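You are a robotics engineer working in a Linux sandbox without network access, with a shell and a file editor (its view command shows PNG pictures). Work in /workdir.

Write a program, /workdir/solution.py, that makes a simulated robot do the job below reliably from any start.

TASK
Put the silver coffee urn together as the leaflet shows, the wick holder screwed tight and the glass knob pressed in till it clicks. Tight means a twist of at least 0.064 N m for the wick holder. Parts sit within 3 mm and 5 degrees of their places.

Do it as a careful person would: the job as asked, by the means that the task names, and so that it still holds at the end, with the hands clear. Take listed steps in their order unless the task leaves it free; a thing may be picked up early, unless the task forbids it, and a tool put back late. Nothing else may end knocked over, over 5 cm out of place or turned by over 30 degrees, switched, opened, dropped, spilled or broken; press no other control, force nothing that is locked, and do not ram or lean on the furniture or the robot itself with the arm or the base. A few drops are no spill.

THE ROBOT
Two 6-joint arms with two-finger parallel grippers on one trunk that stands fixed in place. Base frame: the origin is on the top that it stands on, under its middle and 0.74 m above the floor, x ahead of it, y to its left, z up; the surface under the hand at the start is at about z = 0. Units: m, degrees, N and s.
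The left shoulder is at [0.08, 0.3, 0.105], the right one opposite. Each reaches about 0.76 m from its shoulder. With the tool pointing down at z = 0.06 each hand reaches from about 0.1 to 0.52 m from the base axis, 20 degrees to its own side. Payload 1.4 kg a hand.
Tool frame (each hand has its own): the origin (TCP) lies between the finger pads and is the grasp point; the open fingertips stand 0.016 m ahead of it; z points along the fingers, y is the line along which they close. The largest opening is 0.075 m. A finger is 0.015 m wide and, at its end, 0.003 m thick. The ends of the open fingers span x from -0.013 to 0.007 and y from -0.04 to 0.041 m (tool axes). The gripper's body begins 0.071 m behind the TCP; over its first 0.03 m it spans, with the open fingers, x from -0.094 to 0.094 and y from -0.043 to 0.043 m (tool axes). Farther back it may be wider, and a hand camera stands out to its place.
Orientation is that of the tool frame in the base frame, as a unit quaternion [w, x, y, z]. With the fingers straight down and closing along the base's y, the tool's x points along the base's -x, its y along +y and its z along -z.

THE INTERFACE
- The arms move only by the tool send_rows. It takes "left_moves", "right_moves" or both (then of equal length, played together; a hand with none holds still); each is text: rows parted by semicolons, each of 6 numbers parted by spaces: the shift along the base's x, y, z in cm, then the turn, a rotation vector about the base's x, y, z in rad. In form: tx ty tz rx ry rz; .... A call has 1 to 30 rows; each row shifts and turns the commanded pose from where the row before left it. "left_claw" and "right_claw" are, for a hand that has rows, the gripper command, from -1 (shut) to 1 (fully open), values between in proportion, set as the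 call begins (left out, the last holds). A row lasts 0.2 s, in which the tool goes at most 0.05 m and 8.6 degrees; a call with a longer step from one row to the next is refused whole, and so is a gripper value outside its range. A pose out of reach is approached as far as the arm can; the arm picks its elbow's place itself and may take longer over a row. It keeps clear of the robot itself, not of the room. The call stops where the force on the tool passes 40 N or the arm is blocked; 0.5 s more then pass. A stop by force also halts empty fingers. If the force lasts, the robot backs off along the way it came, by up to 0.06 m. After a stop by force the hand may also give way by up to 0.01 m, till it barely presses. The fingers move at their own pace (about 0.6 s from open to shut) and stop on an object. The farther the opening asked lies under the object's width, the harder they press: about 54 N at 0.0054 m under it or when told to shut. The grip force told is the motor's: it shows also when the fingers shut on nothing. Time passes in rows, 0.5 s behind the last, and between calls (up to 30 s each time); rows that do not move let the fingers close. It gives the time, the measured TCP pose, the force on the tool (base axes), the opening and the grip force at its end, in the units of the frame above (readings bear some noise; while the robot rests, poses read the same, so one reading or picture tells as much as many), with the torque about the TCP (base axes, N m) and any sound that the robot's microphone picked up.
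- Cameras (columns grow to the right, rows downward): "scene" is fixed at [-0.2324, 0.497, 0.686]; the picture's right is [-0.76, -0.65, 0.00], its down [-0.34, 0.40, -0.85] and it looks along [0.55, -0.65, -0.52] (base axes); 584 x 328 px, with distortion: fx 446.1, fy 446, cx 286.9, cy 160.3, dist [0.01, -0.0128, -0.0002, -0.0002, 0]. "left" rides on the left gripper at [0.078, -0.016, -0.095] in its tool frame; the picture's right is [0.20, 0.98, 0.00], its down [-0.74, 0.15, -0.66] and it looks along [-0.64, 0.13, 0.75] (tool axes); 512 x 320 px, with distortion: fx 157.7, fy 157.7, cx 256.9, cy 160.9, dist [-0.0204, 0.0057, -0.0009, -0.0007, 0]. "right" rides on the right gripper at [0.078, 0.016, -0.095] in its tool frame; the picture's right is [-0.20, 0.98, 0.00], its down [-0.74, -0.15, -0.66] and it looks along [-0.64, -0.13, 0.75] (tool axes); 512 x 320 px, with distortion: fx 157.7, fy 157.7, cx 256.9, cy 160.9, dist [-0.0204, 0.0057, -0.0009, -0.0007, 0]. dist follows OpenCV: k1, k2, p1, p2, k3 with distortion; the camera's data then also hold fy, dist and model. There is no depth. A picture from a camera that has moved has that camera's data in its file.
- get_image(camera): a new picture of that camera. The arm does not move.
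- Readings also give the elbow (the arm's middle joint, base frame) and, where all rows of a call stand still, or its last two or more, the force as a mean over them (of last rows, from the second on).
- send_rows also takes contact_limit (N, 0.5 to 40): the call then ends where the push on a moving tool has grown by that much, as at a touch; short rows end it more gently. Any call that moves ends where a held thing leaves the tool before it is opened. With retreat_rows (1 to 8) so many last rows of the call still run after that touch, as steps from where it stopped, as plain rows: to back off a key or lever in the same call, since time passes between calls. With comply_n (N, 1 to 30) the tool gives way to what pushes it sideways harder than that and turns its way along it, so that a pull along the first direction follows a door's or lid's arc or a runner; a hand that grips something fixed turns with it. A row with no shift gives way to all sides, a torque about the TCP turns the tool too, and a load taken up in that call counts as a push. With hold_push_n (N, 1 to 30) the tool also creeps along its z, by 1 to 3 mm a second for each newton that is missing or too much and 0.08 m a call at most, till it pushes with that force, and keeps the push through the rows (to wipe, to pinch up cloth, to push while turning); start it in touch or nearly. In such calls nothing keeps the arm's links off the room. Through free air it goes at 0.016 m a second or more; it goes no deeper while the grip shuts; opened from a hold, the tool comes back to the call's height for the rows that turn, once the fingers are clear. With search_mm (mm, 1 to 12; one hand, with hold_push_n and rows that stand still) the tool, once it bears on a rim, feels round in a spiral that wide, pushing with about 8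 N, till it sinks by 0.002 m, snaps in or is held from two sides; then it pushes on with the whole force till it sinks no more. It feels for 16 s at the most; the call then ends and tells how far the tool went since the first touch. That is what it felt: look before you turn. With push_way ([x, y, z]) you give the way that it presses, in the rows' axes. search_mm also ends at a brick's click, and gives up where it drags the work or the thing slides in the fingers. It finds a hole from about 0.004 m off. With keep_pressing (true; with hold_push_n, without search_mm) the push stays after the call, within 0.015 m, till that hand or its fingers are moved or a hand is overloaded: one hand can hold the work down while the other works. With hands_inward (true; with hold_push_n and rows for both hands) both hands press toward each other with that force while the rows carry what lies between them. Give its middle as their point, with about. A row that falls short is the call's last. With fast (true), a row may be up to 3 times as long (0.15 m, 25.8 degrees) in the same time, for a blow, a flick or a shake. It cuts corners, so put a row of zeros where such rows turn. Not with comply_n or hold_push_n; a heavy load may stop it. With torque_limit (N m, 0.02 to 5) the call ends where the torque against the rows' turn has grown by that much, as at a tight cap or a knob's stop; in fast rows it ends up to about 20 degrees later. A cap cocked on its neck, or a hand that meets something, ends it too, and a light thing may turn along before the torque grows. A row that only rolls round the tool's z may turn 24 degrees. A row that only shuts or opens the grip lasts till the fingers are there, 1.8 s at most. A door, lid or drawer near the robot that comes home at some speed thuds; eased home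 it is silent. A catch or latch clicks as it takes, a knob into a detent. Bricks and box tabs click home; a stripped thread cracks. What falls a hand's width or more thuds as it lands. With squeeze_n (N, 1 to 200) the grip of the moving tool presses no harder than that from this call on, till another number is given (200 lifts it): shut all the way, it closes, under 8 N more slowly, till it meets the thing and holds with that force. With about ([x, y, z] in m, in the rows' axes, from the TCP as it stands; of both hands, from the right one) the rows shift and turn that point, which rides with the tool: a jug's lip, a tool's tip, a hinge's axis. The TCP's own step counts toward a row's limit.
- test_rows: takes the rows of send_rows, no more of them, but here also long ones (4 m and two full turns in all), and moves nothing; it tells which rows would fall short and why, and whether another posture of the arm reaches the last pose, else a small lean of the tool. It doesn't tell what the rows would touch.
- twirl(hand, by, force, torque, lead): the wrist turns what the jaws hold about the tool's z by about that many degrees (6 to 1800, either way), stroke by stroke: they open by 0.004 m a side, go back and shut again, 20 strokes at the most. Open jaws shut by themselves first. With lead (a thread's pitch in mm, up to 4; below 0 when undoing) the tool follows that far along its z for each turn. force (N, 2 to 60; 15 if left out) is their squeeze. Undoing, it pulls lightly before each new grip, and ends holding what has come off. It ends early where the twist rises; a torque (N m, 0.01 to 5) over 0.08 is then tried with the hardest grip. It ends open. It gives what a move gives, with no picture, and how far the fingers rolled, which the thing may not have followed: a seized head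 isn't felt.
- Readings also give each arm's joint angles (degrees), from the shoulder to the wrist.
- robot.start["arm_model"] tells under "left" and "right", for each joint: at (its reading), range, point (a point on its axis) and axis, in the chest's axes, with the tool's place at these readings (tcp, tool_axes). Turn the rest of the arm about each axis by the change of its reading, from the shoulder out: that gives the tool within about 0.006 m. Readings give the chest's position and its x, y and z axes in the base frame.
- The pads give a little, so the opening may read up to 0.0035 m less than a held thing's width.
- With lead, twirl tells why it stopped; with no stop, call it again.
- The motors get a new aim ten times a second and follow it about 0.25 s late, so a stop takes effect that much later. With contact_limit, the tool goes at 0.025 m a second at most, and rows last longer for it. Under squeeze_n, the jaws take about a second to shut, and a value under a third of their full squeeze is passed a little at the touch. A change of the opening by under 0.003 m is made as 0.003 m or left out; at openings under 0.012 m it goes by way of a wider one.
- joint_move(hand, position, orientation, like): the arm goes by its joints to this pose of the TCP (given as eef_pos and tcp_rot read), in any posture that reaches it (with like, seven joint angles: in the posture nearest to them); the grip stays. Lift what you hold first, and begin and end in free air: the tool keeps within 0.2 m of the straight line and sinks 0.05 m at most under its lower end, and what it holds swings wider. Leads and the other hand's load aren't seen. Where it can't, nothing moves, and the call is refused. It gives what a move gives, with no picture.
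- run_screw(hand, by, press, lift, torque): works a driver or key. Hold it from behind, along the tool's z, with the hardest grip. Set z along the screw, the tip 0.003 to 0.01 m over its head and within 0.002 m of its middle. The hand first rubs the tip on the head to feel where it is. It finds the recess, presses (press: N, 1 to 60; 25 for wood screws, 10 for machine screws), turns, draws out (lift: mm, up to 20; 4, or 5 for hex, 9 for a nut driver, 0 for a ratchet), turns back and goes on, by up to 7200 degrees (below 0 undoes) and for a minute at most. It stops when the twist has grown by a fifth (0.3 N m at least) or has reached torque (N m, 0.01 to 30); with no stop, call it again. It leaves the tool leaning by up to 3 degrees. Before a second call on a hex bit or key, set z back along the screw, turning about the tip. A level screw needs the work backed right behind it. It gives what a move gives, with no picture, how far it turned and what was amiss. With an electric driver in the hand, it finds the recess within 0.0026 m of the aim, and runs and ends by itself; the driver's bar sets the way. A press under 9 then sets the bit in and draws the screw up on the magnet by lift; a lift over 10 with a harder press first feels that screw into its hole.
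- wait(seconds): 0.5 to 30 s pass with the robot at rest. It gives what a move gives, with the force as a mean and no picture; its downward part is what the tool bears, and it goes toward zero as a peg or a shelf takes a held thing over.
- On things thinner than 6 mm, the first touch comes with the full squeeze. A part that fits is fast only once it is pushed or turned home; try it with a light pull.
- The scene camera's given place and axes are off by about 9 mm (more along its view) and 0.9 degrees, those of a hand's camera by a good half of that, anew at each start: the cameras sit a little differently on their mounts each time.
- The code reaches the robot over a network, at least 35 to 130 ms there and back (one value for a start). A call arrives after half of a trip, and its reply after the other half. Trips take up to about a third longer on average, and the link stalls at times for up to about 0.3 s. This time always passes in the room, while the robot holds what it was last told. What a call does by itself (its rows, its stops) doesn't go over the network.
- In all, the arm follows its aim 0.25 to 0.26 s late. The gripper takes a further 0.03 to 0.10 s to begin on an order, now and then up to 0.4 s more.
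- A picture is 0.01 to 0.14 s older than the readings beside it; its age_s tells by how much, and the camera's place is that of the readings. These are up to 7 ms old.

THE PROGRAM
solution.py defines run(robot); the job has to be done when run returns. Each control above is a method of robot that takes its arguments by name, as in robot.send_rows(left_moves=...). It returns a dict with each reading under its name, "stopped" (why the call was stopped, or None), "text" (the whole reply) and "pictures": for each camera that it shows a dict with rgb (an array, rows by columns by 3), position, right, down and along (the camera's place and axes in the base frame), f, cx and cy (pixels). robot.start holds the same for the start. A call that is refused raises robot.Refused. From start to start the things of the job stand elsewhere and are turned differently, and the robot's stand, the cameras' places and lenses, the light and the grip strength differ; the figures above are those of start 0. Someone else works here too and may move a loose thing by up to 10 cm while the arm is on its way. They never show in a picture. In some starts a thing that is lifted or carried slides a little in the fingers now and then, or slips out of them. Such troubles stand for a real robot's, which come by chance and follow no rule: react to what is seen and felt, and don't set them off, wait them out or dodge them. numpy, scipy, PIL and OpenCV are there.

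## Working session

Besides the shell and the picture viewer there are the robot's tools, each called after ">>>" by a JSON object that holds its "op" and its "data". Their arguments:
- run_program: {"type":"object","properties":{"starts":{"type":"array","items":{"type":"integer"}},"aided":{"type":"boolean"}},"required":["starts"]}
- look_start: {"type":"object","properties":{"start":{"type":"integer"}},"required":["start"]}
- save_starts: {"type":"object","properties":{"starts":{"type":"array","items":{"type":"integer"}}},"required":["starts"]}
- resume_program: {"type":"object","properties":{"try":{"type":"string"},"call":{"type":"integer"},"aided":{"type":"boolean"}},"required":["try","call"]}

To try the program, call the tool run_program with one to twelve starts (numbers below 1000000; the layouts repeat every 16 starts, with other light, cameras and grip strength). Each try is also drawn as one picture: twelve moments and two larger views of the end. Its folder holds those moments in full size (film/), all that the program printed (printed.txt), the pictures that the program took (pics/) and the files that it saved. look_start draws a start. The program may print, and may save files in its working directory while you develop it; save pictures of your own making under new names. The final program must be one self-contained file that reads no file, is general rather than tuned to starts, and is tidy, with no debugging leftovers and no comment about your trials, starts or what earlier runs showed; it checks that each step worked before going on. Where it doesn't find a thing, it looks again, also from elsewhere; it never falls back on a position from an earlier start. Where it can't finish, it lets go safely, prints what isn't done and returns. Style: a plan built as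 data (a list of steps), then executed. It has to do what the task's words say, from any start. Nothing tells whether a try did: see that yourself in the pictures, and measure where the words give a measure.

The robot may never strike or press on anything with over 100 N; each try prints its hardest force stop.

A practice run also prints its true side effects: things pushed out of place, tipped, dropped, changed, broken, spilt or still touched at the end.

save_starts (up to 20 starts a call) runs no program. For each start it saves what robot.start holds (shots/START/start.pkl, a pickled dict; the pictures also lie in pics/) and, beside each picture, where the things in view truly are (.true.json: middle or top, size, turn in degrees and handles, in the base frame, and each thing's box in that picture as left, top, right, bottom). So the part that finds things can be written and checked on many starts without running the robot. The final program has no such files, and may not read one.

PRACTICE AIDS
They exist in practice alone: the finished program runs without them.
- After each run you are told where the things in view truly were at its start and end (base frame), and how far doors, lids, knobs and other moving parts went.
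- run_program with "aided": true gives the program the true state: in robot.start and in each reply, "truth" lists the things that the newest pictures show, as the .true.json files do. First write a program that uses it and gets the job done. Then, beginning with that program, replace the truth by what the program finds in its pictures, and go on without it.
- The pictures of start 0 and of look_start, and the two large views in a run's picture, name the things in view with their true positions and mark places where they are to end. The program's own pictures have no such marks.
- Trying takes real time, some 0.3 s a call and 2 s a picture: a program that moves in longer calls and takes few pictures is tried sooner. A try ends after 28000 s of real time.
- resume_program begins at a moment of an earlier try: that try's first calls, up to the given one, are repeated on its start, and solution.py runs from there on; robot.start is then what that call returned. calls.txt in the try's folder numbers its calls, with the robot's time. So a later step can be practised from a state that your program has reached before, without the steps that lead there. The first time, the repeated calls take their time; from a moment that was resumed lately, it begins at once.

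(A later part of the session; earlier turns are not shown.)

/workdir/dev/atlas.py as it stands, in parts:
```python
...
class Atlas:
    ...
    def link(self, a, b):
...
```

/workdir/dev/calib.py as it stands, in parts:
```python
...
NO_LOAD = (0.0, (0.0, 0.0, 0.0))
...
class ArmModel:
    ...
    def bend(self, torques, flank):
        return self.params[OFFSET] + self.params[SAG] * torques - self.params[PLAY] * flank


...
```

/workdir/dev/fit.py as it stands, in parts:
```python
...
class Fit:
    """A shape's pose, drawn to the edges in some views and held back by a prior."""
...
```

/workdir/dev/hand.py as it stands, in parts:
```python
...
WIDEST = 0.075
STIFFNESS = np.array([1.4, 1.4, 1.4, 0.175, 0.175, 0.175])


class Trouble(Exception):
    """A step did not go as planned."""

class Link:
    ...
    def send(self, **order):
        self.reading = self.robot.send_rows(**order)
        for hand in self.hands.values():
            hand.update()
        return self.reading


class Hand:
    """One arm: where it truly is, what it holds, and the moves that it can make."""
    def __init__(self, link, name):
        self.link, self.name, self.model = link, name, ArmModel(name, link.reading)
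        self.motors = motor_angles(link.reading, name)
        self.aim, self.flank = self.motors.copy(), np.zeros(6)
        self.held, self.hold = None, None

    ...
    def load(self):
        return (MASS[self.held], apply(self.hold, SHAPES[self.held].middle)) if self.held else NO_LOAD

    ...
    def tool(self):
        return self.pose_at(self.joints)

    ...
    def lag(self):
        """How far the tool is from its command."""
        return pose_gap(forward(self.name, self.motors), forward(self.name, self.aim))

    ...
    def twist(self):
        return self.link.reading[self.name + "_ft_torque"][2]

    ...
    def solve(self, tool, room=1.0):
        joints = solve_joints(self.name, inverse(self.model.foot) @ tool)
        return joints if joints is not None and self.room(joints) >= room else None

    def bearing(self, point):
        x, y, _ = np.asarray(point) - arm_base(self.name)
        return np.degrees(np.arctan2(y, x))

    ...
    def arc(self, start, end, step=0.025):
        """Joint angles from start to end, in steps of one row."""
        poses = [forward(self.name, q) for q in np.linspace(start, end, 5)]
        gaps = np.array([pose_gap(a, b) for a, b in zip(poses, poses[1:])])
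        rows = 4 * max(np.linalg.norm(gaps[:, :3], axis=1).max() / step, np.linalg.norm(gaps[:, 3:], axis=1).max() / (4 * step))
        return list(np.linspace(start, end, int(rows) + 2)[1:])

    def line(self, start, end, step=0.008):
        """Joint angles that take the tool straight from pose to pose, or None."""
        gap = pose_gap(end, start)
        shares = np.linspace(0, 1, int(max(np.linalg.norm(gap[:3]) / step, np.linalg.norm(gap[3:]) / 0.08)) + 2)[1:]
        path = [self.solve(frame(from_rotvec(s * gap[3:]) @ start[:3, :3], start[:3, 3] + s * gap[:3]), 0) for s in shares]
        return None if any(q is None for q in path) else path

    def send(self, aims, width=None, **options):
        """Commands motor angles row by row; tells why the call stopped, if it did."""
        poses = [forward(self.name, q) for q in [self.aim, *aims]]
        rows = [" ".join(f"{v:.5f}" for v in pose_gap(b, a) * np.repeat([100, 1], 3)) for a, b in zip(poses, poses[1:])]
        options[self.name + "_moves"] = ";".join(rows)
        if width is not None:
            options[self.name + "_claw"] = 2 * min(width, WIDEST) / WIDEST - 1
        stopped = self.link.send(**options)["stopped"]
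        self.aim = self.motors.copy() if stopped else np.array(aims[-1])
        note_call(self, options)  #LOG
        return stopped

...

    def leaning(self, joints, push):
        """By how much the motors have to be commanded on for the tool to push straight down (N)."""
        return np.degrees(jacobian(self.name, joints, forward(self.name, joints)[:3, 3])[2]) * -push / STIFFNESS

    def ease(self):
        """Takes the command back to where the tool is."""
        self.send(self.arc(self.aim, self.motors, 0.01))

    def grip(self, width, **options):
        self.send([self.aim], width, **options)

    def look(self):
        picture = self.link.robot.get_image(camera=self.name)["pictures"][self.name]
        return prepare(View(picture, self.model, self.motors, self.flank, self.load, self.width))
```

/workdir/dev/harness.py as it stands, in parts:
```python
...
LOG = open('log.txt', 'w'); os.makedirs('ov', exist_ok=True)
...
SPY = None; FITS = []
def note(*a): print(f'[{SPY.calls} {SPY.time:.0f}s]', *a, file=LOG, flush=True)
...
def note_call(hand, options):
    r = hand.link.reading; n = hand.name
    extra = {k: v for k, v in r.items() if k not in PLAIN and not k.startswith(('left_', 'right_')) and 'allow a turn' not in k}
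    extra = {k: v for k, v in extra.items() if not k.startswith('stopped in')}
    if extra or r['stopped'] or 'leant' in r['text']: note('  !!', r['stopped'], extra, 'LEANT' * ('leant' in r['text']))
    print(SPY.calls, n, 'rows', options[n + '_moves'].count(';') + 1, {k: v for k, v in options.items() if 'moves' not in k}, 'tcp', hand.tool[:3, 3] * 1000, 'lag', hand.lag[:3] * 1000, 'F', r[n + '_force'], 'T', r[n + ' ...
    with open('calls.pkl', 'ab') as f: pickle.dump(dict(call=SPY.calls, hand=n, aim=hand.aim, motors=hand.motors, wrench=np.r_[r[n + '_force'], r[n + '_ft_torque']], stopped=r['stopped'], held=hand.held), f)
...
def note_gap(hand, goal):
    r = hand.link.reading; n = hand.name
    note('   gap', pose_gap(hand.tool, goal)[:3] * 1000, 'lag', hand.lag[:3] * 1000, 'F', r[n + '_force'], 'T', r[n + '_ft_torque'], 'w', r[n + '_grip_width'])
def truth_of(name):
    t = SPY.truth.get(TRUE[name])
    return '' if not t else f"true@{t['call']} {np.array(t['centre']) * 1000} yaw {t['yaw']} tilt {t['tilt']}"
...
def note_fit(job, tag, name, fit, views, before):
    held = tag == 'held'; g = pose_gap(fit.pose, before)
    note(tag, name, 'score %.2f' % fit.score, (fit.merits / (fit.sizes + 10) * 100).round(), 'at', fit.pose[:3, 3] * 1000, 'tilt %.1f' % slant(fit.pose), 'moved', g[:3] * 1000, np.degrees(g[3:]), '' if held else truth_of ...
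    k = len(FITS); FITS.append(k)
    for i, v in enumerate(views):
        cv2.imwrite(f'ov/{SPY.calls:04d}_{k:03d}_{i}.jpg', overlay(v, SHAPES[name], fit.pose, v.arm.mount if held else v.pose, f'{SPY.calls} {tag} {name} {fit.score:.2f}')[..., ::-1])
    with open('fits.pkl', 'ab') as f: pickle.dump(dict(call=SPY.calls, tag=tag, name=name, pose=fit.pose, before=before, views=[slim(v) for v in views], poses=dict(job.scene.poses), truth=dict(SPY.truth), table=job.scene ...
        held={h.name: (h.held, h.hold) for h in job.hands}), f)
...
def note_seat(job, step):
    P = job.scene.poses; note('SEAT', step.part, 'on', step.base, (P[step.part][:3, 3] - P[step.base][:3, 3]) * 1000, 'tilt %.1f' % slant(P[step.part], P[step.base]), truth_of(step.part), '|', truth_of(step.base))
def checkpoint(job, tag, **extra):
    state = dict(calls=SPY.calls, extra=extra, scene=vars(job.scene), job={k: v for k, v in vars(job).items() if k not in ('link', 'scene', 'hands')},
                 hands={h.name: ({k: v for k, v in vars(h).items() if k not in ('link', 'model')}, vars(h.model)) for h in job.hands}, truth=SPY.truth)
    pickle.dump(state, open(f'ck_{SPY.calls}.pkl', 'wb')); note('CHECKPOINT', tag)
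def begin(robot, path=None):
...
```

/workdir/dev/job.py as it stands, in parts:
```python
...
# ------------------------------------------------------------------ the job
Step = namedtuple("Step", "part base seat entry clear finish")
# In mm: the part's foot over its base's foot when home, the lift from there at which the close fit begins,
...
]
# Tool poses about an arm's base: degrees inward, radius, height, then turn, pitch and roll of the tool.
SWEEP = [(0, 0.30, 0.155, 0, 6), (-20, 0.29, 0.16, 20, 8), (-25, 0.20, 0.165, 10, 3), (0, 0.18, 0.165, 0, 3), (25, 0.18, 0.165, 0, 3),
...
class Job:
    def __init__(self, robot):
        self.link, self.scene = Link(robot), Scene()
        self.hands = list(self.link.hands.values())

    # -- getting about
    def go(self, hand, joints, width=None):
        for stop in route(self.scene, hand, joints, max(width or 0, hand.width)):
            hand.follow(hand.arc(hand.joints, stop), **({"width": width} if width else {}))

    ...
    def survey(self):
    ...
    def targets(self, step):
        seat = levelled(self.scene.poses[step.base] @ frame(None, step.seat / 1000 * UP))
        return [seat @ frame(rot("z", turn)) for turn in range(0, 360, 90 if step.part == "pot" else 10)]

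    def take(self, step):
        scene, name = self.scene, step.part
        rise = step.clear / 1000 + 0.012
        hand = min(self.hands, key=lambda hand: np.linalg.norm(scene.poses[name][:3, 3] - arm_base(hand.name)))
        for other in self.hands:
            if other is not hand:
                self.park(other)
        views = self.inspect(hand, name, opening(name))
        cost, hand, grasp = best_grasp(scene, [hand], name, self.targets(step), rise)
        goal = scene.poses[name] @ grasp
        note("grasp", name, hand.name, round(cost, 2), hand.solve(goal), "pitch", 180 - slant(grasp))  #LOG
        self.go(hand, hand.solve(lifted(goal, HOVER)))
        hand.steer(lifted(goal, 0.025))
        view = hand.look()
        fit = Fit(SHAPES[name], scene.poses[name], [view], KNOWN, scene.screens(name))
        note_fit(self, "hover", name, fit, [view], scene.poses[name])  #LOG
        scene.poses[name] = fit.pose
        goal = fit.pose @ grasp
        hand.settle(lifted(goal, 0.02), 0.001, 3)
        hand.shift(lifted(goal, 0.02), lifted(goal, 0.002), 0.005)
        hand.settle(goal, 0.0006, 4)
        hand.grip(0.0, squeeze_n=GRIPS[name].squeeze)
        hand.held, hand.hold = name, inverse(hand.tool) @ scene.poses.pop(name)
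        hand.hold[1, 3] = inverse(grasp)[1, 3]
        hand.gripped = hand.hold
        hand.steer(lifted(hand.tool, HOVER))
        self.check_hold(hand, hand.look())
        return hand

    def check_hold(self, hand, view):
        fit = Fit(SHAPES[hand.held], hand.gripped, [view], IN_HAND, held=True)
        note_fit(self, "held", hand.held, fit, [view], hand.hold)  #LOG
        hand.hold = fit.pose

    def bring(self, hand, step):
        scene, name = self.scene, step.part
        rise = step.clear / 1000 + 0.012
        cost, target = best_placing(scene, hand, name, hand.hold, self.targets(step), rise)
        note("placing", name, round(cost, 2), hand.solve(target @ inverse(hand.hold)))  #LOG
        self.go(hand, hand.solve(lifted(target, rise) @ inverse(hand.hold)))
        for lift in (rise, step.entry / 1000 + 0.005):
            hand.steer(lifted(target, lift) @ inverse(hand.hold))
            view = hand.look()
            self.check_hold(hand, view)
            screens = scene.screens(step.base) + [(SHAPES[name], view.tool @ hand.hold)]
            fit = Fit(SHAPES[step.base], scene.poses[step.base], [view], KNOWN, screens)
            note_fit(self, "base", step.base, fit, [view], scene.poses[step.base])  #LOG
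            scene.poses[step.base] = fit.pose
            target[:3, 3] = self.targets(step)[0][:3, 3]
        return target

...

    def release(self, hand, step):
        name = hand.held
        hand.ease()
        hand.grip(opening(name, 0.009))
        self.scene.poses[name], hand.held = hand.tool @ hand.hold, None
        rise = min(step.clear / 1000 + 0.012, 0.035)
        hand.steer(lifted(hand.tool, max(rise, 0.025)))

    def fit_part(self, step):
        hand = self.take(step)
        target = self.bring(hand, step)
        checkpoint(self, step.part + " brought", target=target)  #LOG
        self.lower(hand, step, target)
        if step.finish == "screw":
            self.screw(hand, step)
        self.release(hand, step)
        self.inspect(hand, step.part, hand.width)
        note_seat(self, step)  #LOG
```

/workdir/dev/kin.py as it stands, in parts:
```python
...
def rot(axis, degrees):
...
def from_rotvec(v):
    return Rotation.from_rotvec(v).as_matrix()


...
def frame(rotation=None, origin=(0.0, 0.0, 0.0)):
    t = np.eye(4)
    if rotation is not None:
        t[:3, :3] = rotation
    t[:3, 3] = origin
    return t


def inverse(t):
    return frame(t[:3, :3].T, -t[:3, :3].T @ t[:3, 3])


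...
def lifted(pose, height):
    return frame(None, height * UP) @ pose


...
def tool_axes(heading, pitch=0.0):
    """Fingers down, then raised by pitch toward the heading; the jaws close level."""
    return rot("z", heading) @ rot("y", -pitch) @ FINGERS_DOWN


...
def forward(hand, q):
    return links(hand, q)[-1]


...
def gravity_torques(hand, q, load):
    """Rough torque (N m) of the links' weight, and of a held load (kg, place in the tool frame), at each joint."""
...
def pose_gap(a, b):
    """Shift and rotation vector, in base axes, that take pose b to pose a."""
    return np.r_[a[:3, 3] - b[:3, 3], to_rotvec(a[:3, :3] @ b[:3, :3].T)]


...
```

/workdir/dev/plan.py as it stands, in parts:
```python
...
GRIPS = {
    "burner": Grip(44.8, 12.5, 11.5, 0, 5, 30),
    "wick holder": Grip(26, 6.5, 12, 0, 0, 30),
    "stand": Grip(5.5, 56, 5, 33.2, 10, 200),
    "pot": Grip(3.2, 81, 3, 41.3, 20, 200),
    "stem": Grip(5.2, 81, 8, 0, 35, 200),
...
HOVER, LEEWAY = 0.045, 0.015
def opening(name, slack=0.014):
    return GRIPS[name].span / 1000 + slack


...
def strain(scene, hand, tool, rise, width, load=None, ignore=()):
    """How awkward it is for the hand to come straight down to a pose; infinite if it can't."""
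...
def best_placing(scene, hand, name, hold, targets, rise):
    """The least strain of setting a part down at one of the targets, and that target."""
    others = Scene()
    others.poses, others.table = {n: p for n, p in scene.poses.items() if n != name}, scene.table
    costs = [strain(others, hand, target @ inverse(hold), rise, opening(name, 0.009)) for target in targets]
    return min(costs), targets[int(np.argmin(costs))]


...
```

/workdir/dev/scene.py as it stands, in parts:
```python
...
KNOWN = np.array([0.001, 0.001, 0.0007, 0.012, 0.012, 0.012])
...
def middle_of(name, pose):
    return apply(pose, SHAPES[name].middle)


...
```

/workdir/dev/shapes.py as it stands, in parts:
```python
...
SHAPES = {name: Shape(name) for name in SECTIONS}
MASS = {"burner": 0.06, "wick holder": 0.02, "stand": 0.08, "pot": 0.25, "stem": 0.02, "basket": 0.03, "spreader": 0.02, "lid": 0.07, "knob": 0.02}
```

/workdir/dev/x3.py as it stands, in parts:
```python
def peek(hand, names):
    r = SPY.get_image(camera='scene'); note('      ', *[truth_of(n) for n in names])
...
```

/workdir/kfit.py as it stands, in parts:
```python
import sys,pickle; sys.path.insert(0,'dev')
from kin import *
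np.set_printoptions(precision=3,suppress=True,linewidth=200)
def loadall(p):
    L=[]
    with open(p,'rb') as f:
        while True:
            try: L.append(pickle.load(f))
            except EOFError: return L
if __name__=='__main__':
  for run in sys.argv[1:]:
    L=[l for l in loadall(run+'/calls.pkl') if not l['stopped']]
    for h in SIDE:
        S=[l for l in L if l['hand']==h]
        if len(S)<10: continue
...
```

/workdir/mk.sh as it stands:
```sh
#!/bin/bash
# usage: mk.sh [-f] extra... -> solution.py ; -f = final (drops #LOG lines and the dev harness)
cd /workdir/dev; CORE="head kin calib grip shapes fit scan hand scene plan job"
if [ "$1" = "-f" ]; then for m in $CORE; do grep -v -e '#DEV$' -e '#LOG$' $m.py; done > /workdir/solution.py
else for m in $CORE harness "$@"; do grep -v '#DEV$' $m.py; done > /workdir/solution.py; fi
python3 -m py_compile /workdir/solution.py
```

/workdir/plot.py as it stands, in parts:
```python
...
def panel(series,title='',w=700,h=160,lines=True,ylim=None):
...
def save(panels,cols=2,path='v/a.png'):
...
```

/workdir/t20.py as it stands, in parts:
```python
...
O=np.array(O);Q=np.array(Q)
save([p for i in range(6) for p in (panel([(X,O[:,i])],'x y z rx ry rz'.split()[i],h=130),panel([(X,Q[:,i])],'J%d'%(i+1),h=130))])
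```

View /workdir/v/a.png

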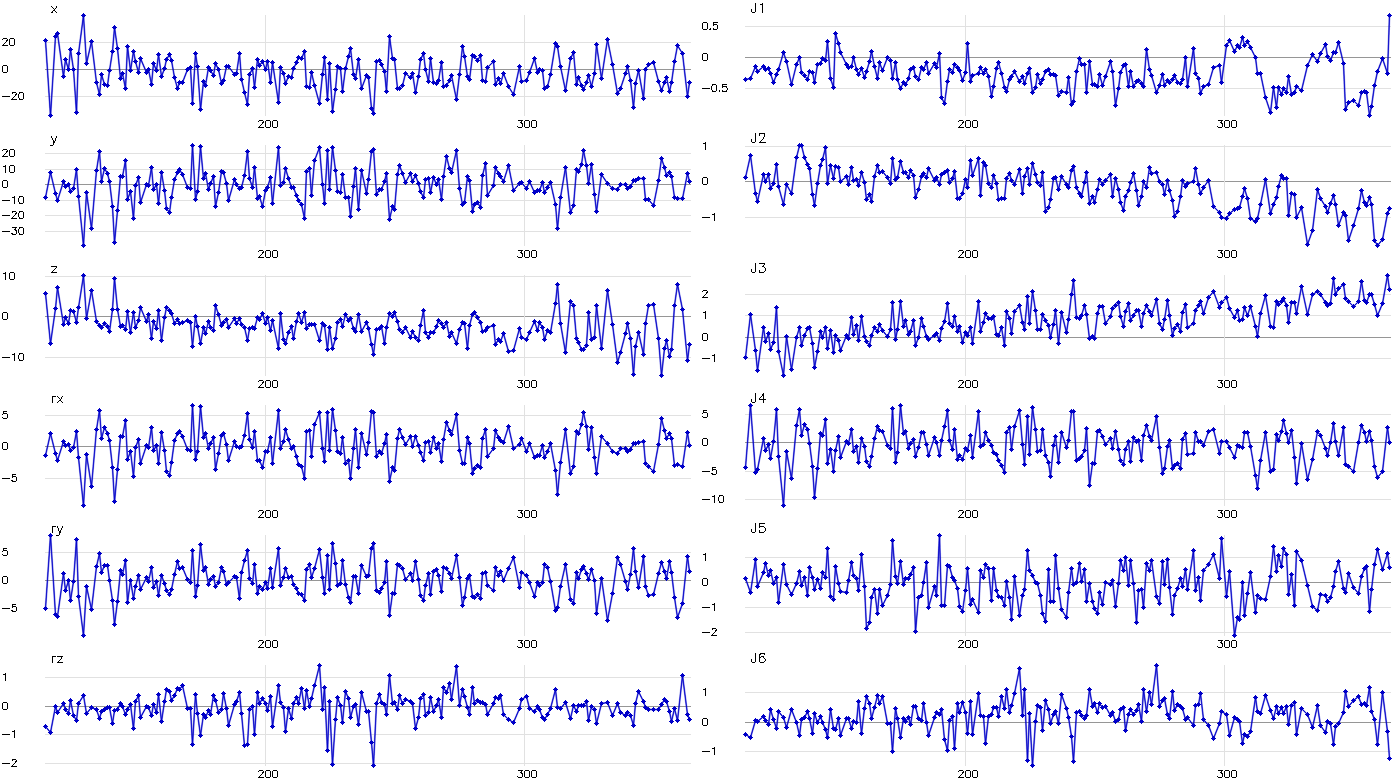

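```bash
cd /workdir && cat > t21.py <<'E'
import sys,re; sys.path.insert(0,'dev')
from plot import *
S=[]
for r in sys.argv[1:]:
    D=[]
    for l in open(r+'/moves.txt'):
        m=re.match(r'(\d+) left rows (\d+).*lag \[(.*?)\] F \[(.*?)\].* w (\S+) (\S+)',l)
        if m and float(m[6])<5: D.append([int(m[1]),*map(float,m[3].split())])
    if D: S.append(np.array(D))
save([panel([(D[:,0],D[:,i]) for D in S],'xyz'[i-1],w=1200,h=220) for i in (1,2,3)],1)
E
python3 t21.py runs/009_start3 runs/010_start3 runs/011_start3 runs/012_start3 runs/014_start3 runs/015_start3; grep -c . runs/015_start3/moves.txt; python3 - <<'E'
import pickle
import glob
print(glob.glob('/workdir/shots/*')[:3])
s=pickle.load(open(glob.glob('/workdir/shots/*/start.pkl')[0],'rb'))
print(s.keys()); print(s['text'][:1500])
E
```

```text
271
['/workdir/shots/3', '/workdir/shots/8', '/workdir/shots/5']
dict_keys(['stopped', 'text', 'time_s', 'left_eef_pos', 'left_tcp_rot', 'left_force', 'left_ft_torque', 'left_grip_width', 'left_grasp_force', 'left_joint angles', 'left_elbow', 'right_eef_pos', 'right_tcp_rot', 'right_force', 'right_ft_torque', 'right_grip_width', 'right_grasp_force', 'right_joint angles', 'right_elbow', 'chest position', 'chest axes', 'pictures', 'arm_model'])
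time_s: 0.0
left_eef_pos: [0.397, 0.2968, 0.1167]
left_tcp_rot: [-0.006, -0.001, 1.0, -0.002]
left_force: [0.0, -0.5, 0.3]
left_ft_torque: [0.01, 0.02, 0.02]
left_grip_width: 0.075
left_grasp_force: 0.0
left_joint angles: [0.3, 25.1, 0.0, 75.8, 79.8, 89.8, 0.4]
left_elbow: [0.1919, 0.2988, 0.344]
right_eef_pos: [0.3967, -0.2969, 0.1217]
right_tcp_rot: [-0.012, 0.001, 1.0, 0.002]
right_force: [0.2, -0.4, -0.1]
right_ft_torque: [0.02, -0.04, 0.02]
right_grip_width: 0.075
right_grasp_force: 0.1
right_joint angles: [0.4, 25.8, 0.0, 73.7, 81.8, 89.8, 0.4]
right_elbow: [0.1949, -0.2988, 0.3429]
chest position: [-0.0002, 0.0001, 0.1049]
chest axes: [[1.0, 0.0, 0.0], [0.0, 1.0, 0.0], [0.0, 0.0, 1.0]]
```

View /workdir/v/a.png

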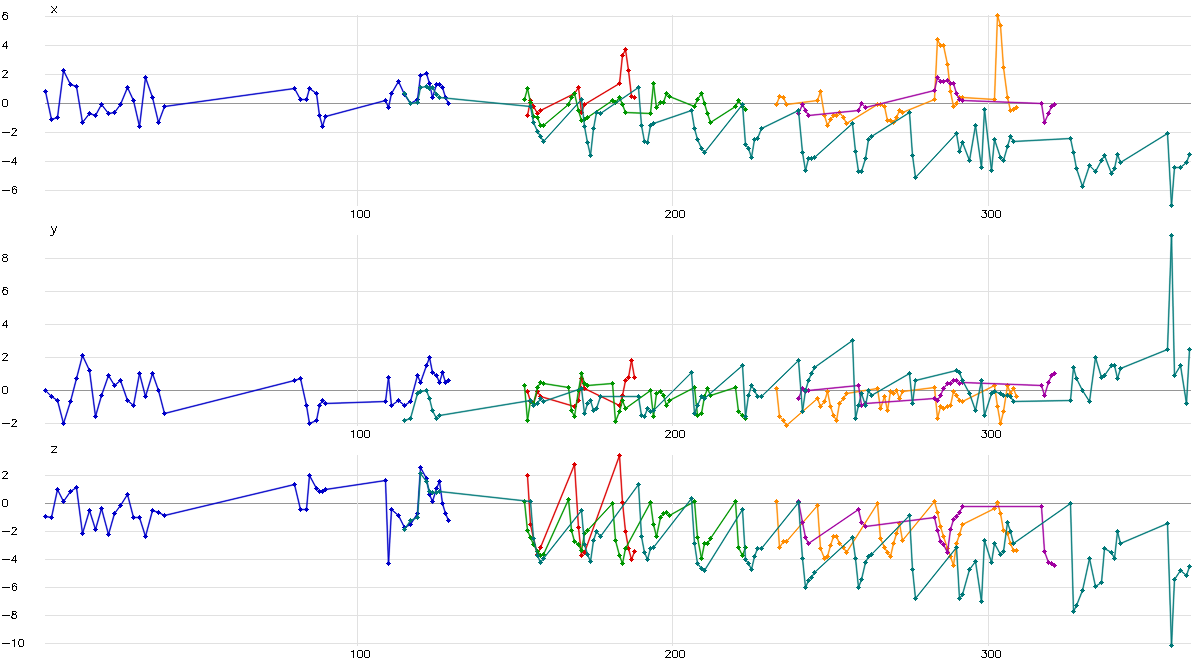

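```bash
cd /workdir && cat > dev/x4.py <<'E'
def run(robot):
    job, _ = begin(robot, '/workdir/runs/009_start3/ck_114.pkl')
    hand = job.hands[0]; out = {}
    goal = frame(tool_axes(-47, 5), (0.25, 0.094, 0.09)); q0 = hand.solve(goal)
    job.go(hand, q0); a0 = hand.aim.copy()
    S = np.array([1, 1, -1, 1, 1, 1.0]); R = []
    for x in np.r_[np.arange(0, 1.2, .08), np.arange(1.2, -1.2, -.08), np.arange(-1.2, 0.3, .08)]:
        hand.send([a0 + S * x]); R.append(np.r_[x, hand.motors - a0])
    out['ramp'] = np.array(R)
    rs = np.random.default_rng(1)
    for tag, amps in dict(none=[], a=np.linspace(0.8, 0.2, 12), b=np.repeat(np.linspace(0.8, 0.15, 12), 2), c=np.linspace(1.3, 0.3, 12), d=np.linspace(1.2, 0.2, 24)).items():
        R = []
        for k in range(10):
            hand.send([a0 + rs.normal(0, 0.5, 6)])
            sign = (-1.0)**(np.arange(len(amps)) // (2 if tag == 'b' else 1))
            hand.send([a0 + S * s * x for s, x in zip(sign, amps)] + [a0])
            R.append(np.r_[hand.motors - a0, hand.lag[:3] * 1000])
        R = np.array(R); out[tag] = R
        note(tag, 'mean', np.round(R.mean(0), 2).tolist(), 'sd', np.round(R.std(0), 2).tolist())
    pickle.dump(out, open('fr.pkl', 'wb'))
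E
./mk.sh x4
```

```text
(no output)
```

>>> {"op": "resume_program", "data": {"try": "runs/009_start3", "call": 114}}

```text
start 3: the program ran to its end; ended at 407 s after 165 calls; force stops 0; side effects: none; picture: runs/016_start3/film.png
truly, at the start (base frame, m): urn plinth middle [0.262, 0.094, 0.007], turned -22.0 degrees; spirit burner middle [0.229, 0.235, 0.023], turned -18.0 degrees; urn stand middle [0.208, 0.345, 0.039], turned 100.0 degrees; urn pot middle [0.36, 0.336, 0.052], turned -180.0 degrees; pump stem middle [0.37, -0.23, 0.053], turned -90.0 degrees; coffee basket middle [0.249, -0.1, 0.024], turned -81.0 degrees; spreader plate middle [0.253, -0.199, 0.015], turned 14.0 degrees; urn lid middle [0.355, -0.085, 0.025], turned -90.0 degrees; wick holder middle [0.321, 0.216, 0.019], turned -166.0 degrees; glass knob middle [0.328, -0.161, 0.022], turned 34.0 degrees; pot board middle [0.305, 0.315, 0.004], turned -90.0 degrees; folded t-shirt middle [0.565, -0.36, 0.031], turned 91.0 degrees; folded t-shirt middle [0.555, -0.364, 0.01], turned 89.0 degrees; basket board middle [0.305, -0.145, 0.004], turned -90.0 degrees; sailboat t-shirt middle [0.296, -0.497, 0.032], its own corners (two of the hem, then the upper outer ends) [[0.3, -0.576, 0.001], [0.292, -0.504, 0.001], [0.394, -0.448, 0.001], [0.219, -0.552, 0.001]], the middle of its top edge [0.318, -0.413, 0.005], 21% lying open; napkin holder middle [0.558, 0.47, 0.011], turned -90.0 degrees
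truly, at the end (base frame, m): urn plinth middle [0.262, 0.094, 0.007], turned -22.0 degrees; spirit burner middle [0.261, 0.094, 0.023], turned -9.0 degrees; urn stand middle [0.208, 0.345, 0.039], turned 100.0 degrees; urn pot middle [0.36, 0.336, 0.052], turned -180.0 degrees; pump stem middle [0.37, -0.23, 0.053], turned -90.0 degrees; coffee basket middle [0.249, -0.1, 0.024], turned -81.0 degrees; spreader plate middle [0.253, -0.199, 0.015], turned 14.0 degrees; urn lid middle [0.355, -0.085, 0.025], turned -90.0 degrees; wick holder middle [0.321, 0.216, 0.019], turned -166.0 degrees; glass knob middle [0.328, -0.161, 0.022], turned 34.0 degrees; sailboat t-shirt middle [0.296, -0.497, 0.032], its own corners (two of the hem, then the upper outer ends) [[0.3, -0.576, 0.001], [0.292, -0.504, 0.001], [0.394, -0.448, 0.001], [0.219, -0.552, 0.001]], the middle of its top edge [0.318, -0.413, 0.005], 21% lying open; pot board middle [0.305, 0.315, 0.004], turned -90.0 degrees; basket board middle [0.305, -0.145, 0.004], turned -90.0 degrees; urn leaflet middle [0.561, 0.082, 0.133], turned -83.0 degrees; folded t-shirt middle [0.565, -0.36, 0.031], turned 91.0 degrees; folded t-shirt middle [0.555, -0.364, 0.01], turned 89.0 degrees
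```

```bash
cd /workdir && cat runs/016_start3/log.txt && python3 - <<'E'
import pickle; from plot import *
o=pickle.load(open('runs/016_start3/fr.pkl','rb')); R=o['ramp']; S=np.array([1,1,-1,1,1,1])
save([panel([(R[:,0]*S[j],R[:,1+j])],'J%d'%(j+1),w=450,h=330) for j in range(6)],3)
E
```

```text
[199 198s] none mean [-0.06, 0.18, -0.06, -0.15, 0.08, 0.07, 0.53, -0.73, -0.64] sd [0.12, 0.26, 0.18, 0.17, 0.11, 0.11, 0.47, 0.74, 1.02]
[219 238s] a mean [-0.04, 0.15, -0.02, -0.13, 0.09, 0.02, 0.44, -0.41, -0.67] sd [0.04, 0.05, 0.09, 0.1, 0.07, 0.04, 0.34, 0.25, 0.46]
[239 302s] b mean [-0.47, 0.06, 0.57, -0.7, 0.17, 0.54, -1.58, -1.66, -2.81] sd [0.24, 0.09, 0.3, 0.23, 0.08, 0.29, 1.32, 0.65, 1.02]
[259 342s] c mean [-0.93, -0.07, 0.91, -0.98, 0.26, 0.91, -3.59, -2.95, -3.66] sd [0.08, 0.13, 0.11, 0.1, 0.05, 0.08, 0.39, 0.38, 0.48]
[279 407s] d mean [-0.99, -0.0, 0.8, -0.95, 0.36, 1.26, -3.57, -3.38, -3.52] sd [0.08, 0.13, 0.13, 0.12, 0.07, 0.19, 0.4, 0.68, 0.27]
```

View /workdir/v/a.png

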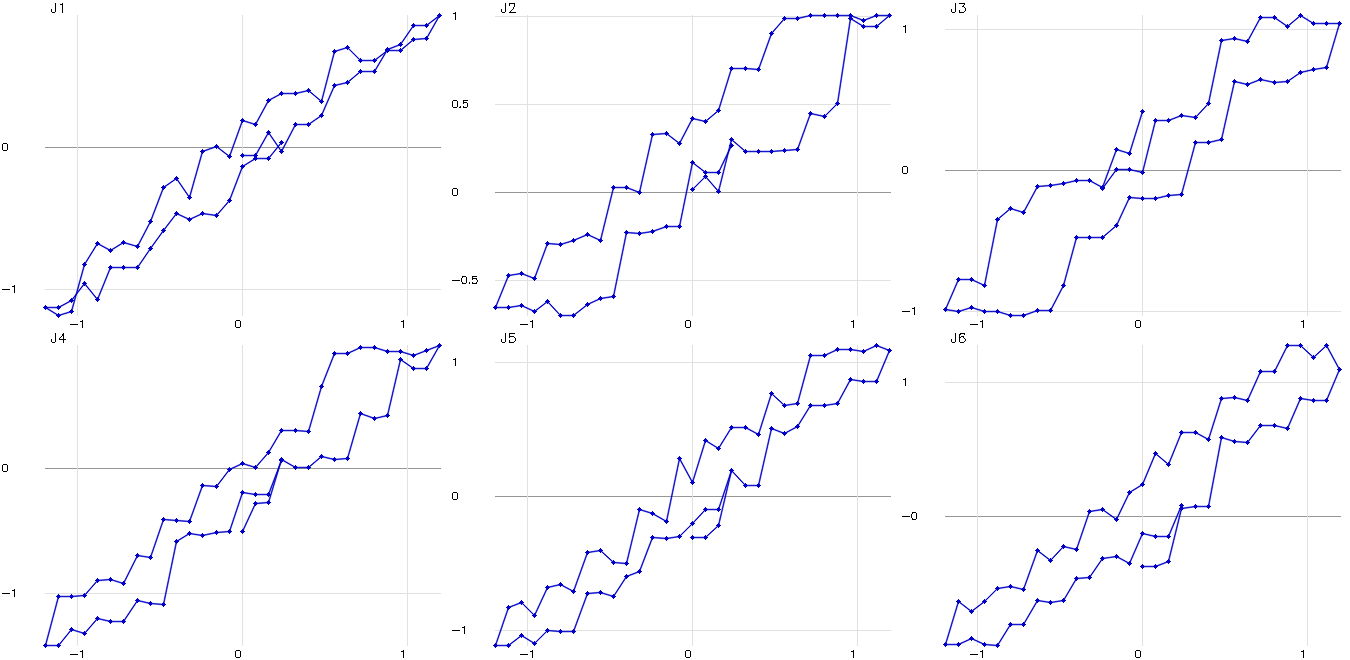

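```bash
cd /workdir && ls runs/016_start3; cat > t22.py <<'E'
import sys; sys.path.insert(0,'dev')
from kfit import *
from plot import *
L=loadall('runs/016_start3/calls.pkl')
L=[l for l in L if l['call']>179 and (l['call']-199)%2==0]
G=np.array([pose_gap(forward('left',l['motors']),forward('left',l['aim']))*np.repeat([1000,1000],3) for l in L]); X=[l['call'] for l in L]
save([panel([(X,G[:,i])],'x y z rx ry rz'.split()[i],w=450,h=250) for i in range(6)],3)
E
python3 t22.py; tail -5 runs/016_start3/calls.txt
```

```text
calls.pkl
calls.txt
film
film.png
fr.pkl
log.txt
moves.txt
ov
pics
printed.txt
solution.py
275 393.9 s send_rows
276 394.9 s send_rows
277 400.5 s send_rows
278 401.3 s send_rows
279 406.9 s send_rows
```

View /workdir/v/a.png

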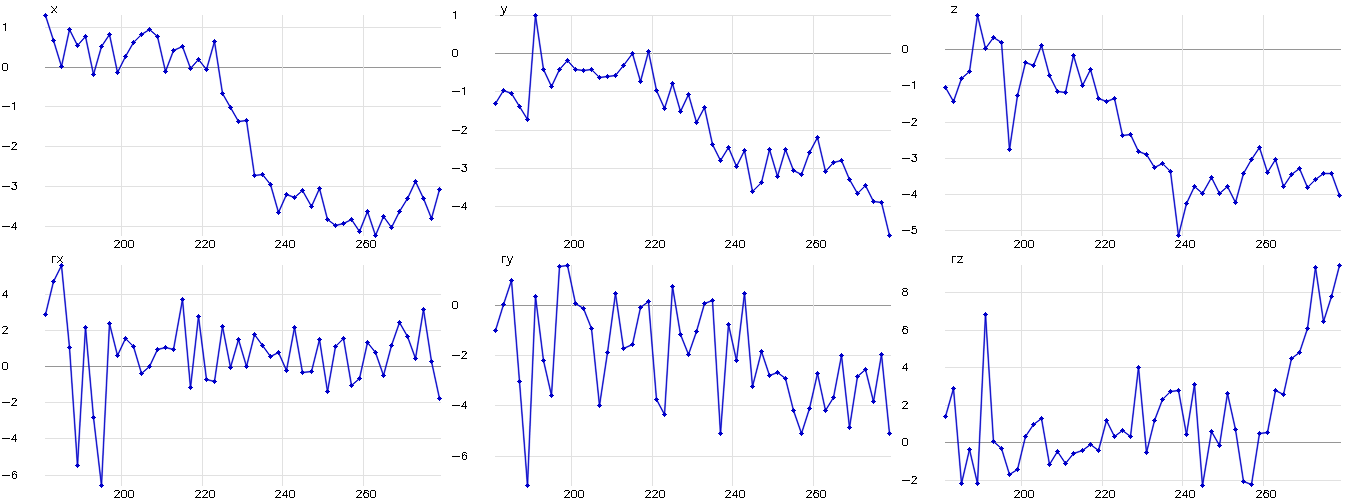

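```bash
cd /workdir && cat > t23.py <<'E'
import sys; sys.path.insert(0,'dev')
from kfit import *
L=loadall('runs/016_start3/calls.pkl'); a0=L[-1]['aim']; S=np.array([1,1,-1,1,1,1.])
for tag, amps in dict(a=np.linspace(0.8, 0.2, 12), b=np.repeat(np.linspace(0.8, 0.15, 12), 2), c=np.linspace(1.3, 0.3, 12), d=np.linspace(1.2, 0.2, 24)).items():
    sign = (-1.0)**(np.arange(len(amps)) // (2 if tag == 'b' else 1))
    P=[forward('left',q) for q in [a0+S*s*x for s,x in zip(sign,amps)]+[a0]]
    R=np.array([pose_gap(b,a)*1000 for a,b in zip(P,P[1:])])
    for st in (.1,.2,.5,1): print(tag,st,(np.round(R/st)*st-R).sum(0), (np.trunc(R/st)*st-R).sum(0))
E
python3 t23.py
```

```text
a 0.1 [-0.04  -0.04  -0.016  0.059  0.091 -0.377] [ 0.06   0.06  -0.016 -0.041 -0.009  0.223]
a 0.2 [ 0.16  -0.44   0.084 -0.041 -0.009  0.223] [-0.04   0.56  -0.116 -0.041 -0.009  0.223]
a 0.5 [-0.14   0.26   0.184 -0.241  0.391 -0.377] [ 0.36  -0.24   0.184 -0.241 -0.109  0.123]
a 1 [ 0.36   2.76   0.684 -0.241 -0.609 -0.377] [ 0.36  -3.24  -0.316 -0.241  0.391  0.623]
b 0.1 [-0.34  -0.24  -0.316 -0.041  0.091  0.023] [ 0.26   0.26   0.284 -0.041 -0.009  0.023]
b 0.2 [ 0.16   0.16   0.284 -0.041 -0.009  0.023] [ 0.36   0.36   0.284 -0.041 -0.009  0.023]
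b 0.5 [-0.14  -0.24  -0.316  0.259  0.391  0.123] [ 0.36   0.26   0.184 -0.241  0.391  0.623]
b 1 [ 1.36  -0.24   0.684 -0.241  0.391  1.623] [-0.64   0.76  -0.316 -0.241  0.391 -0.377]
c 0.1 [-0.049 -0.049  0.093 -0.02  -0.057  0.054] [-0.049  0.051  0.093 -0.02  -0.057  0.054]
c 0.2 [-0.149  0.151 -0.107 -0.12   0.043  0.054] [ 0.051 -0.049  0.293  0.08  -0.157  0.054]
c 0.5 [-0.449  0.151 -0.007 -0.52  -0.257  1.054] [ 0.051  0.151  0.493  0.98   0.743 -1.446]
c 1 [ 0.051 -0.849  0.493  0.48   1.243 -1.946] [ 0.051  1.151  0.493  1.48   0.243 -0.946]
d 0.1 [ 0.015 -0.13  -0.069 -0.064  0.274 -0.027] [ 0.015 -0.03  -0.069  0.036 -0.226  0.073]
d 0.2 [ 0.115 -0.13   0.131 -0.064 -0.126 -0.027] [-0.085  0.07  -0.269  0.136 -0.326  0.173]
d 0.5 [-0.485  0.17  -0.469 -0.364  0.074  0.373] [ 0.515  0.17   0.031  0.136 -0.926 -0.127]
d 1 [ 4.515  0.67   0.531  1.136 -0.926  0.373] [-3.485 -0.33  -0.469 -0.864 -0.926 -0.627]
```

```bash
cd /workdir && cat >> t23.py <<'E'
print()
obs=dict(a=(0,0,.1),b=(0,-.2,.15),c=(0,-.15,-.25),d=(.1,0,1.0))
for st in (.1,.01745,.1745,.349,.5,.8727,1,1.745):
  out=[]
  for tag, amps in dict(a=np.linspace(0.8, 0.2, 12), b=np.repeat(np.linspace(0.8, 0.15, 12), 2), c=np.linspace(1.3, 0.3, 12), d=np.linspace(1.2, 0.2, 24)).items():
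    sign = (-1.0)**(np.arange(len(amps)) // (2 if tag == 'b' else 1))
    P=[forward('left',q) for q in [a0+S*s*x for s,x in zip(sign,amps)]+[a0]]
    R=np.array([pose_gap(b,a)*1000 for a,b in zip(P,P[1:])])
    out.append((np.round(R/st)*st-R).sum(0)[3:])
  print(st,np.round(np.concatenate(out),2))
print(np.concatenate(list(obs.values())))
E
python3 t23.py | tail -10
```

```text
0.1 [ 0.06  0.09 -0.38 -0.04  0.09  0.02 -0.02 -0.06  0.05 -0.06  0.27 -0.03]
0.01745 [ 0.02 -0.02  0.01  0.02 -0.    0.03 -0.01 -0.01 -0.02  0.01  0.01  0.03]
0.1745 [ 0.09 -0.18 -0.04 -0.09 -0.   -0.04 -0.06 -0.2   0.07  0.04  0.15  0.92]
0.349 [-0.09 -0.   -0.04 -0.09 -0.   -0.04  0.12  0.15  0.59 -0.13  0.33 -1.35]
0.5 [-0.24  0.39 -0.38  0.26  0.39  0.12 -0.52 -0.26  1.05 -0.36  0.07  0.37]
0.8727 [-0.44 -0.35  0.82  0.43 -1.23 -0.05 -0.06  0.5   0.93 -0.66 -0.54  1.61]
1 [-0.24 -0.61 -0.38 -0.24  0.39  1.62  0.48  1.24 -1.95  1.14 -0.93  0.37]
1.745 [-0.44 -0.35 -0.04 -0.44 -2.1  -5.28  0.81 -1.25  0.94 -1.53  2.07 -1.  ]
[ 0.    0.    0.1   0.   -0.2   0.15  0.   -0.15 -0.25  0.1   0.    1.  ]
```

```bash
cd /workdir
python3 - <<'E'
import re
s=open('dev/hand.py').read()
s=s.replace('''STIFFNESS = np.array([1.4, 1.4, 1.4, 0.175, 0.175, 0.175])
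''','''STIFFNESS = np.array([1.4, 1.4, 1.4, 0.175, 0.175, 0.175])
ROW_GRAIN = np.repeat([0.0001, np.radians(0.01)], 3)
# A fading tremor (degrees) that frees the joints from their friction while it hardly moves the tool.
TREMOR = np.outer(np.r_[np.linspace(0.8, 0.2, 12), 0] * (-1.0)**np.arange(13), (0.6, 1, -1, 1, -1, 1))
''')
s=s.replace('''        self.aim, self.flank = self.motors.copy(), np.zeros(6)
        self.held''','''        self.aim, self.command = self.motors.copy(), forward(name, self.motors)
        self.flank, self.trim = np.zeros(6), np.zeros(6)
        self.held''')
a=s.index('    def send(self, aims'); b=s.index('    def leaning')
s=s[:a]+'''    def aim_for(self, joints):
        """The command under which the arm comes to rest at these true joint angles."""
        torques = gravity_torques(self.name, joints, self.load)
        droop = (torques - gravity_torques(self.name, joints, NO_LOAD)) / STIFFNESS
        return joints - self.model.bend(torques, 0) - droop + self.trim

    def send(self, aims, width=None, **options):
        """Commands motor angles row by row."""
        command, rows = self.command, []
        for aim in aims:
            step = np.rint(pose_gap(forward(self.name, aim), command) / ROW_GRAIN) * ROW_GRAIN
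            command = frame(from_rotvec(step[3:]) @ command[:3, :3], command[:3, 3] + step[:3])
            rows.append(" ".join(f"{value:.7f}" for value in step * np.repeat([100, 1], 3)))
        options[self.name + "_moves"] = ";".join(rows)
        if width is not None:
            options[self.name + "_claw"] = 2 * min(width, WIDEST) / WIDEST - 1
        stopped = self.link.send(**options)["stopped"]
        self.aim, self.command = np.array(aims[-1]), command
        note_call(self, options)  #LOG
        if stopped:
            self.aim, self.command = self.motors.copy(), forward(self.name, self.motors)
            raise Trouble(f"the {self.name} arm was stopped: {stopped}")

    def follow(self, path, **options):
        if path is None:
            raise Trouble("a pose is out of the arm's reach")
        aims = [self.aim_for(joints) for joints in path]
        aims = self.arc(self.aim, aims[0], 0.033)[:-1] + aims
        for first in range(0, len(aims), 30):
            self.send(aims[first:first + 30], **options)

    def steer(self, goal, **options):
        self.follow(self.line(self.tool, goal), **options)

    def glide(self, goal):
        """A short, slow move that ends with the joints free of friction; returns what is left to the goal."""
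        aim = self.aim_for(self.reach(goal))
        way = self.arc(self.aim, aim, 0.004)[-17:]
        self.send(way[:-1] + list(aim + TREMOR))
        self.flank = np.zeros(6)
        return pose_gap(goal, self.tool)[:3]

    def settle(self, goal, tolerance=0.0005, tries=6):
        """Trims the command until the tool stands at the goal."""
        for attempt in range(tries):
            gap = self.glide(goal)
            if np.linalg.norm(gap * (1, 1, 0.5)) < tolerance or np.linalg.norm(gap) > 0.012:
                break
            self.trim += (0.5 if attempt else 0.9) * (self.reach(goal) - self.joints)
        return gap

'''+s[b:]
s=s.replace('''    def bearing(self, point):''','''    def reach(self, tool):
        joints = self.solve(tool, 0)
        if joints is None:
            raise Trouble(f"a pose is out of the {self.name} arm's reach")
        return joints

    def bearing(self, point):''')
open('dev/hand.py','w').write(s)

s=open('dev/job.py').read()
a=s.index('        self.go(hand, hand.solve(lifted(goal, HOVER)))'); b=s.index('        hand.held, hand.hold = name')
s=s[:a]+'''        self.go(hand, hand.reach(lifted(goal, HOVER)))
        hand.glide(lifted(goal, 0.022))
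        view = hand.look()
        fit = Fit(SHAPES[name], scene.poses[name], [view], KNOWN, scene.screens(name))
        note_fit(self, "hover", name, fit, [view], scene.poses[name])  #LOG
        scene.poses[name] = fit.pose
        goal = fit.pose @ grasp
        hand.settle(goal, 0.0007, 3)
        hand.grip(0.0, squeeze_n=GRIPS[name].squeeze)
'''+s[b:]
s=s.replace('''        self.check_hold(hand, hand.look())
        return hand''','''        note("weigh", name, weigh(hand))  #LOG
        self.check_hold(hand, hand.look())
        return hand''')
a=s.index('    def bring('); b=s.index('    def release(')
s=s[:a]+'''    def resight(self, hand, step, view):
        """Corrects the place of the urn from a picture taken with the part in hand."""
        scene = self.scene
        screens = scene.screens(step.guide) + [(SHAPES[hand.held], view.tool @ hand.hold)]
        fit = Fit(SHAPES[step.guide], scene.poses[step.guide], [view], KNOWN, screens)
        note_fit(self, "base", step.guide, fit, [view], scene.poses[step.guide])  #LOG
        shift = frame(None, middle_of(step.guide, fit.pose) - middle_of(step.guide, scene.poses[step.guide]))
        for name in self.built:
            scene.poses[name] = shift @ scene.poses[name]

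    def bring(self, hand, step):
        scene, name = self.scene, step.part
        rise = step.clear / 1000 + 0.015
        cost, target = best_placing(scene, hand, name, hand.hold, self.targets(step), rise)
        note("placing", name, round(cost, 2), hand.solve(target @ inverse(hand.hold)))  #LOG
        if cost == np.inf:
            raise Trouble(f"the {hand.name} hand can't set the {name} down")
        self.go(hand, hand.reach(lifted(target, rise) @ inverse(hand.hold)))
        for lift in (rise, step.entry / 1000 + 0.006):
            goal = lifted(target, lift) @ inverse(hand.hold)
            if np.linalg.norm(pose_gap(goal, hand.tool)[:3]) > 0.02:
                hand.steer(goal)
            hand.settle(goal, 0.001, 2)
            view = hand.look()
            self.check_hold(hand, view)
            self.resight(hand, step, view)
            target[:3, 3] = self.targets(step)[0][:3, 3]
        return target

    def descend(self, hand, goal, lift):
        """Lowers the hand from a lift over the goal until its load is borne; returns the lift that is left."""
        firm = 0.003 + 0.013 * MASS[hand.held]
        while lift > -0.008 - firm:
            lift -= np.clip(0.3 * lift, 0.003, 0.008)
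            left = hand.glide(lifted(goal, lift))
            note_gap(hand, goal)  #LOG
            if -left[2] > firm:
                break
        return hand.tool[2, 3] - goal[2, 3]

    def lower(self, hand, step, target):
        """Sets the part into its seat, feeling round for the seat if it stands on a rim."""
        lift = step.entry / 1000 + 0.0025
        for offset in PROBES:
            goal = frame(None, offset) @ target @ inverse(hand.hold)
            hand.settle(lifted(goal, lift), 0.0004)
            note_gap(hand, goal)  #LOG
            left = self.descend(hand, goal, lift)
            note("LEFT", step.part, offset * 1000, round(left * 1000, 1))  #LOG
            if left < step.accept / 1000:
                return
            hand.glide(lifted(goal, lift))
        raise Trouble(f"the {step.part} doesn't go into its seat")

    def screw(self, hand, step):
        """Turns the part on, stroke by stroke. The push gives the loose burner the friction to take the twist."""
        name, scene = hand.held, self.scene
        hand.ease()
        home = hand.tool
        axis = frame(None, (home @ hand.hold)[:3, 3])

        def turned(angle, total=0):
            return lifted(axis @ frame(rot("z", angle)) @ inverse(axis) @ home, -PITCH * min(total, THREAD) / 360)

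        free = [strain(scene, hand, turned(angle), 0.002, opening(name)) < np.inf for angle in range(-80, 81, 10)]
        first, last = 10 * ((free[8:] + [False]).index(False) - 1), -10 * ((free[8::-1] + [False]).index(False) - 1)
        angle, total = 0, 0
        while total < THREAD + 800:
            push, twists = 6 if total < THREAD - 150 else 16 + max(total - THREAD - 200, 0) / 50, []
            offset = hand.motors - hand.reach(turned(angle, total))
            hand.send([hand.motors + hand.leaning(hand.motors, push * share) for share in (0.25, 0.5, 0.75, 1)])
            while angle > last:
                turn = min(20 if push > 6 else 80, angle - last)
                path = [hand.reach(turned(angle - a, total + a)) + offset for a in np.linspace(0, turn, turn // 5 + 1)[1:]]
                hand.send([motors + hand.leaning(motors, push) for motors in path])
                angle, total = angle - turn, total + turn
                twists.append(hand.twist - ROLL_FRICTION)
                if len(twists) >= 4 and np.mean(twists[-4:]) > 2 * TIGHT:
                    note("tight", total, np.round(twists, 2).tolist())  #LOG
                    return
            note("stroke", total, push, np.round(twists, 2).tolist(), round(np.mean(twists), 3), pose_gap(hand.tool, turned(angle, total))[:3] * 1000)  #LOG
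            peek(name, step.base)  #LOG
            hand.ease()
            hand.grip(opening(name, 0.01))
            hand.follow([hand.reach(turned(a, total)) for a in np.linspace(last, first, (first - last) // 7 + 2)[1:]])
            hand.glide(turned(first, total))
            hand.grip(0.0, squeeze_n=200)
            angle = first
        raise Trouble(f"the {name} doesn't get tight")

'''+s[b:]
a=s.index('Step = namedtuple'); b=s.index('# Tool poses about')
s=s[:a]+'''Step = namedtuple("Step", "part base guide seat accept entry clear finish")
# The part, what it sits on and what to steer by. Then, in mm: its foot over its base's foot when home, the lift from
# there up to which it counts as in, the lift at which the close fit begins, and the lift at which it can move sideways.
STEPS = [
    Step("burner", "plinth", "plinth", 8, 3, 6, 6, None),
    Step("wick holder", "burner", "burner", 21, 6.5, 9, 9, "screw"),
    Step("stand", "plinth", "plinth", 8, 3, 6, 44, None),
    Step("pot", "stand", "stand", 57, 2.5, 5, 5, None),
    Step("stem", "pot", "pot", 3, 4, 10, 85, None),
    Step("basket", "stem", "pot", 40, 5, 50, 50, None),
    Step("spreader", "stem", "pot", 72, 5, 18, 18, None),
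    Step("lid", "pot", "pot", 82.7, 2.5, 5, 12, None),
    Step("knob", "lid", "lid", 27.8, 30, 5, 5, "press"),
]
THREAD, PITCH, TIGHT, ROLL_FRICTION = 720, 0.002, 0.064, 0.06
PROBES = [np.zeros(3)] + [radius * rot("z", angle)[0] for radius, count in ((0.0013, 6), (0.0025, 10)) for angle in np.arange(count) * 360 / count]
'''+s[b:]
s=s.replace('''        self.hands = list(self.link.hands.values())
''','''        self.hands, self.built = list(self.link.hands.values()), ["plinth"]
''')
s=s.replace('''        self.scene.poses[name], hand.held = hand.tool @ hand.hold, None
''','''        self.scene.poses[name], hand.held, hand.trim = hand.tool @ hand.hold, None, np.zeros(6)
''')
s=s.replace('''        note_seat(self, step)  #LOG''','''        self.built.append(step.part)
        note_seat(self, step)  #LOG''')
open('dev/job.py','w').write(s)

s=open('dev/harness.py').read()
s=s.replace('def truth_of(name):','''def peek(*names):
    if SPY.truth: SPY.get_image(camera='scene'); note('      ', *[truth_of(n) for n in names])
def weigh(hand):
    hand.glide(hand.tool); q = hand.joints
    unit_ = (gravity_torques(hand.name, q, (1, hand.load[1])) - gravity_torques(hand.name, q, NO_LOAD)) / STIFFNESS
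    lag = hand.motors - hand.aim
    return round(float(unit_ @ lag / (unit_ @ unit_)), 3), np.round(lag, 2).tolist(), np.round(unit_, 1).tolist()
def truth_of(name):''')
open('dev/harness.py','w').write(s)
E
cat > dev/x1.py <<'E'
def run(robot):
    job, _ = begin(robot)
    try:
        job.survey(); checkpoint(job, 'survey')
        for step in STEPS:
            job.fit_part(step); checkpoint(job, step.part)
    except Exception: note(traceback.format_exc()[-900:])
E
./mk.sh x1
```

```text
(no output)
```

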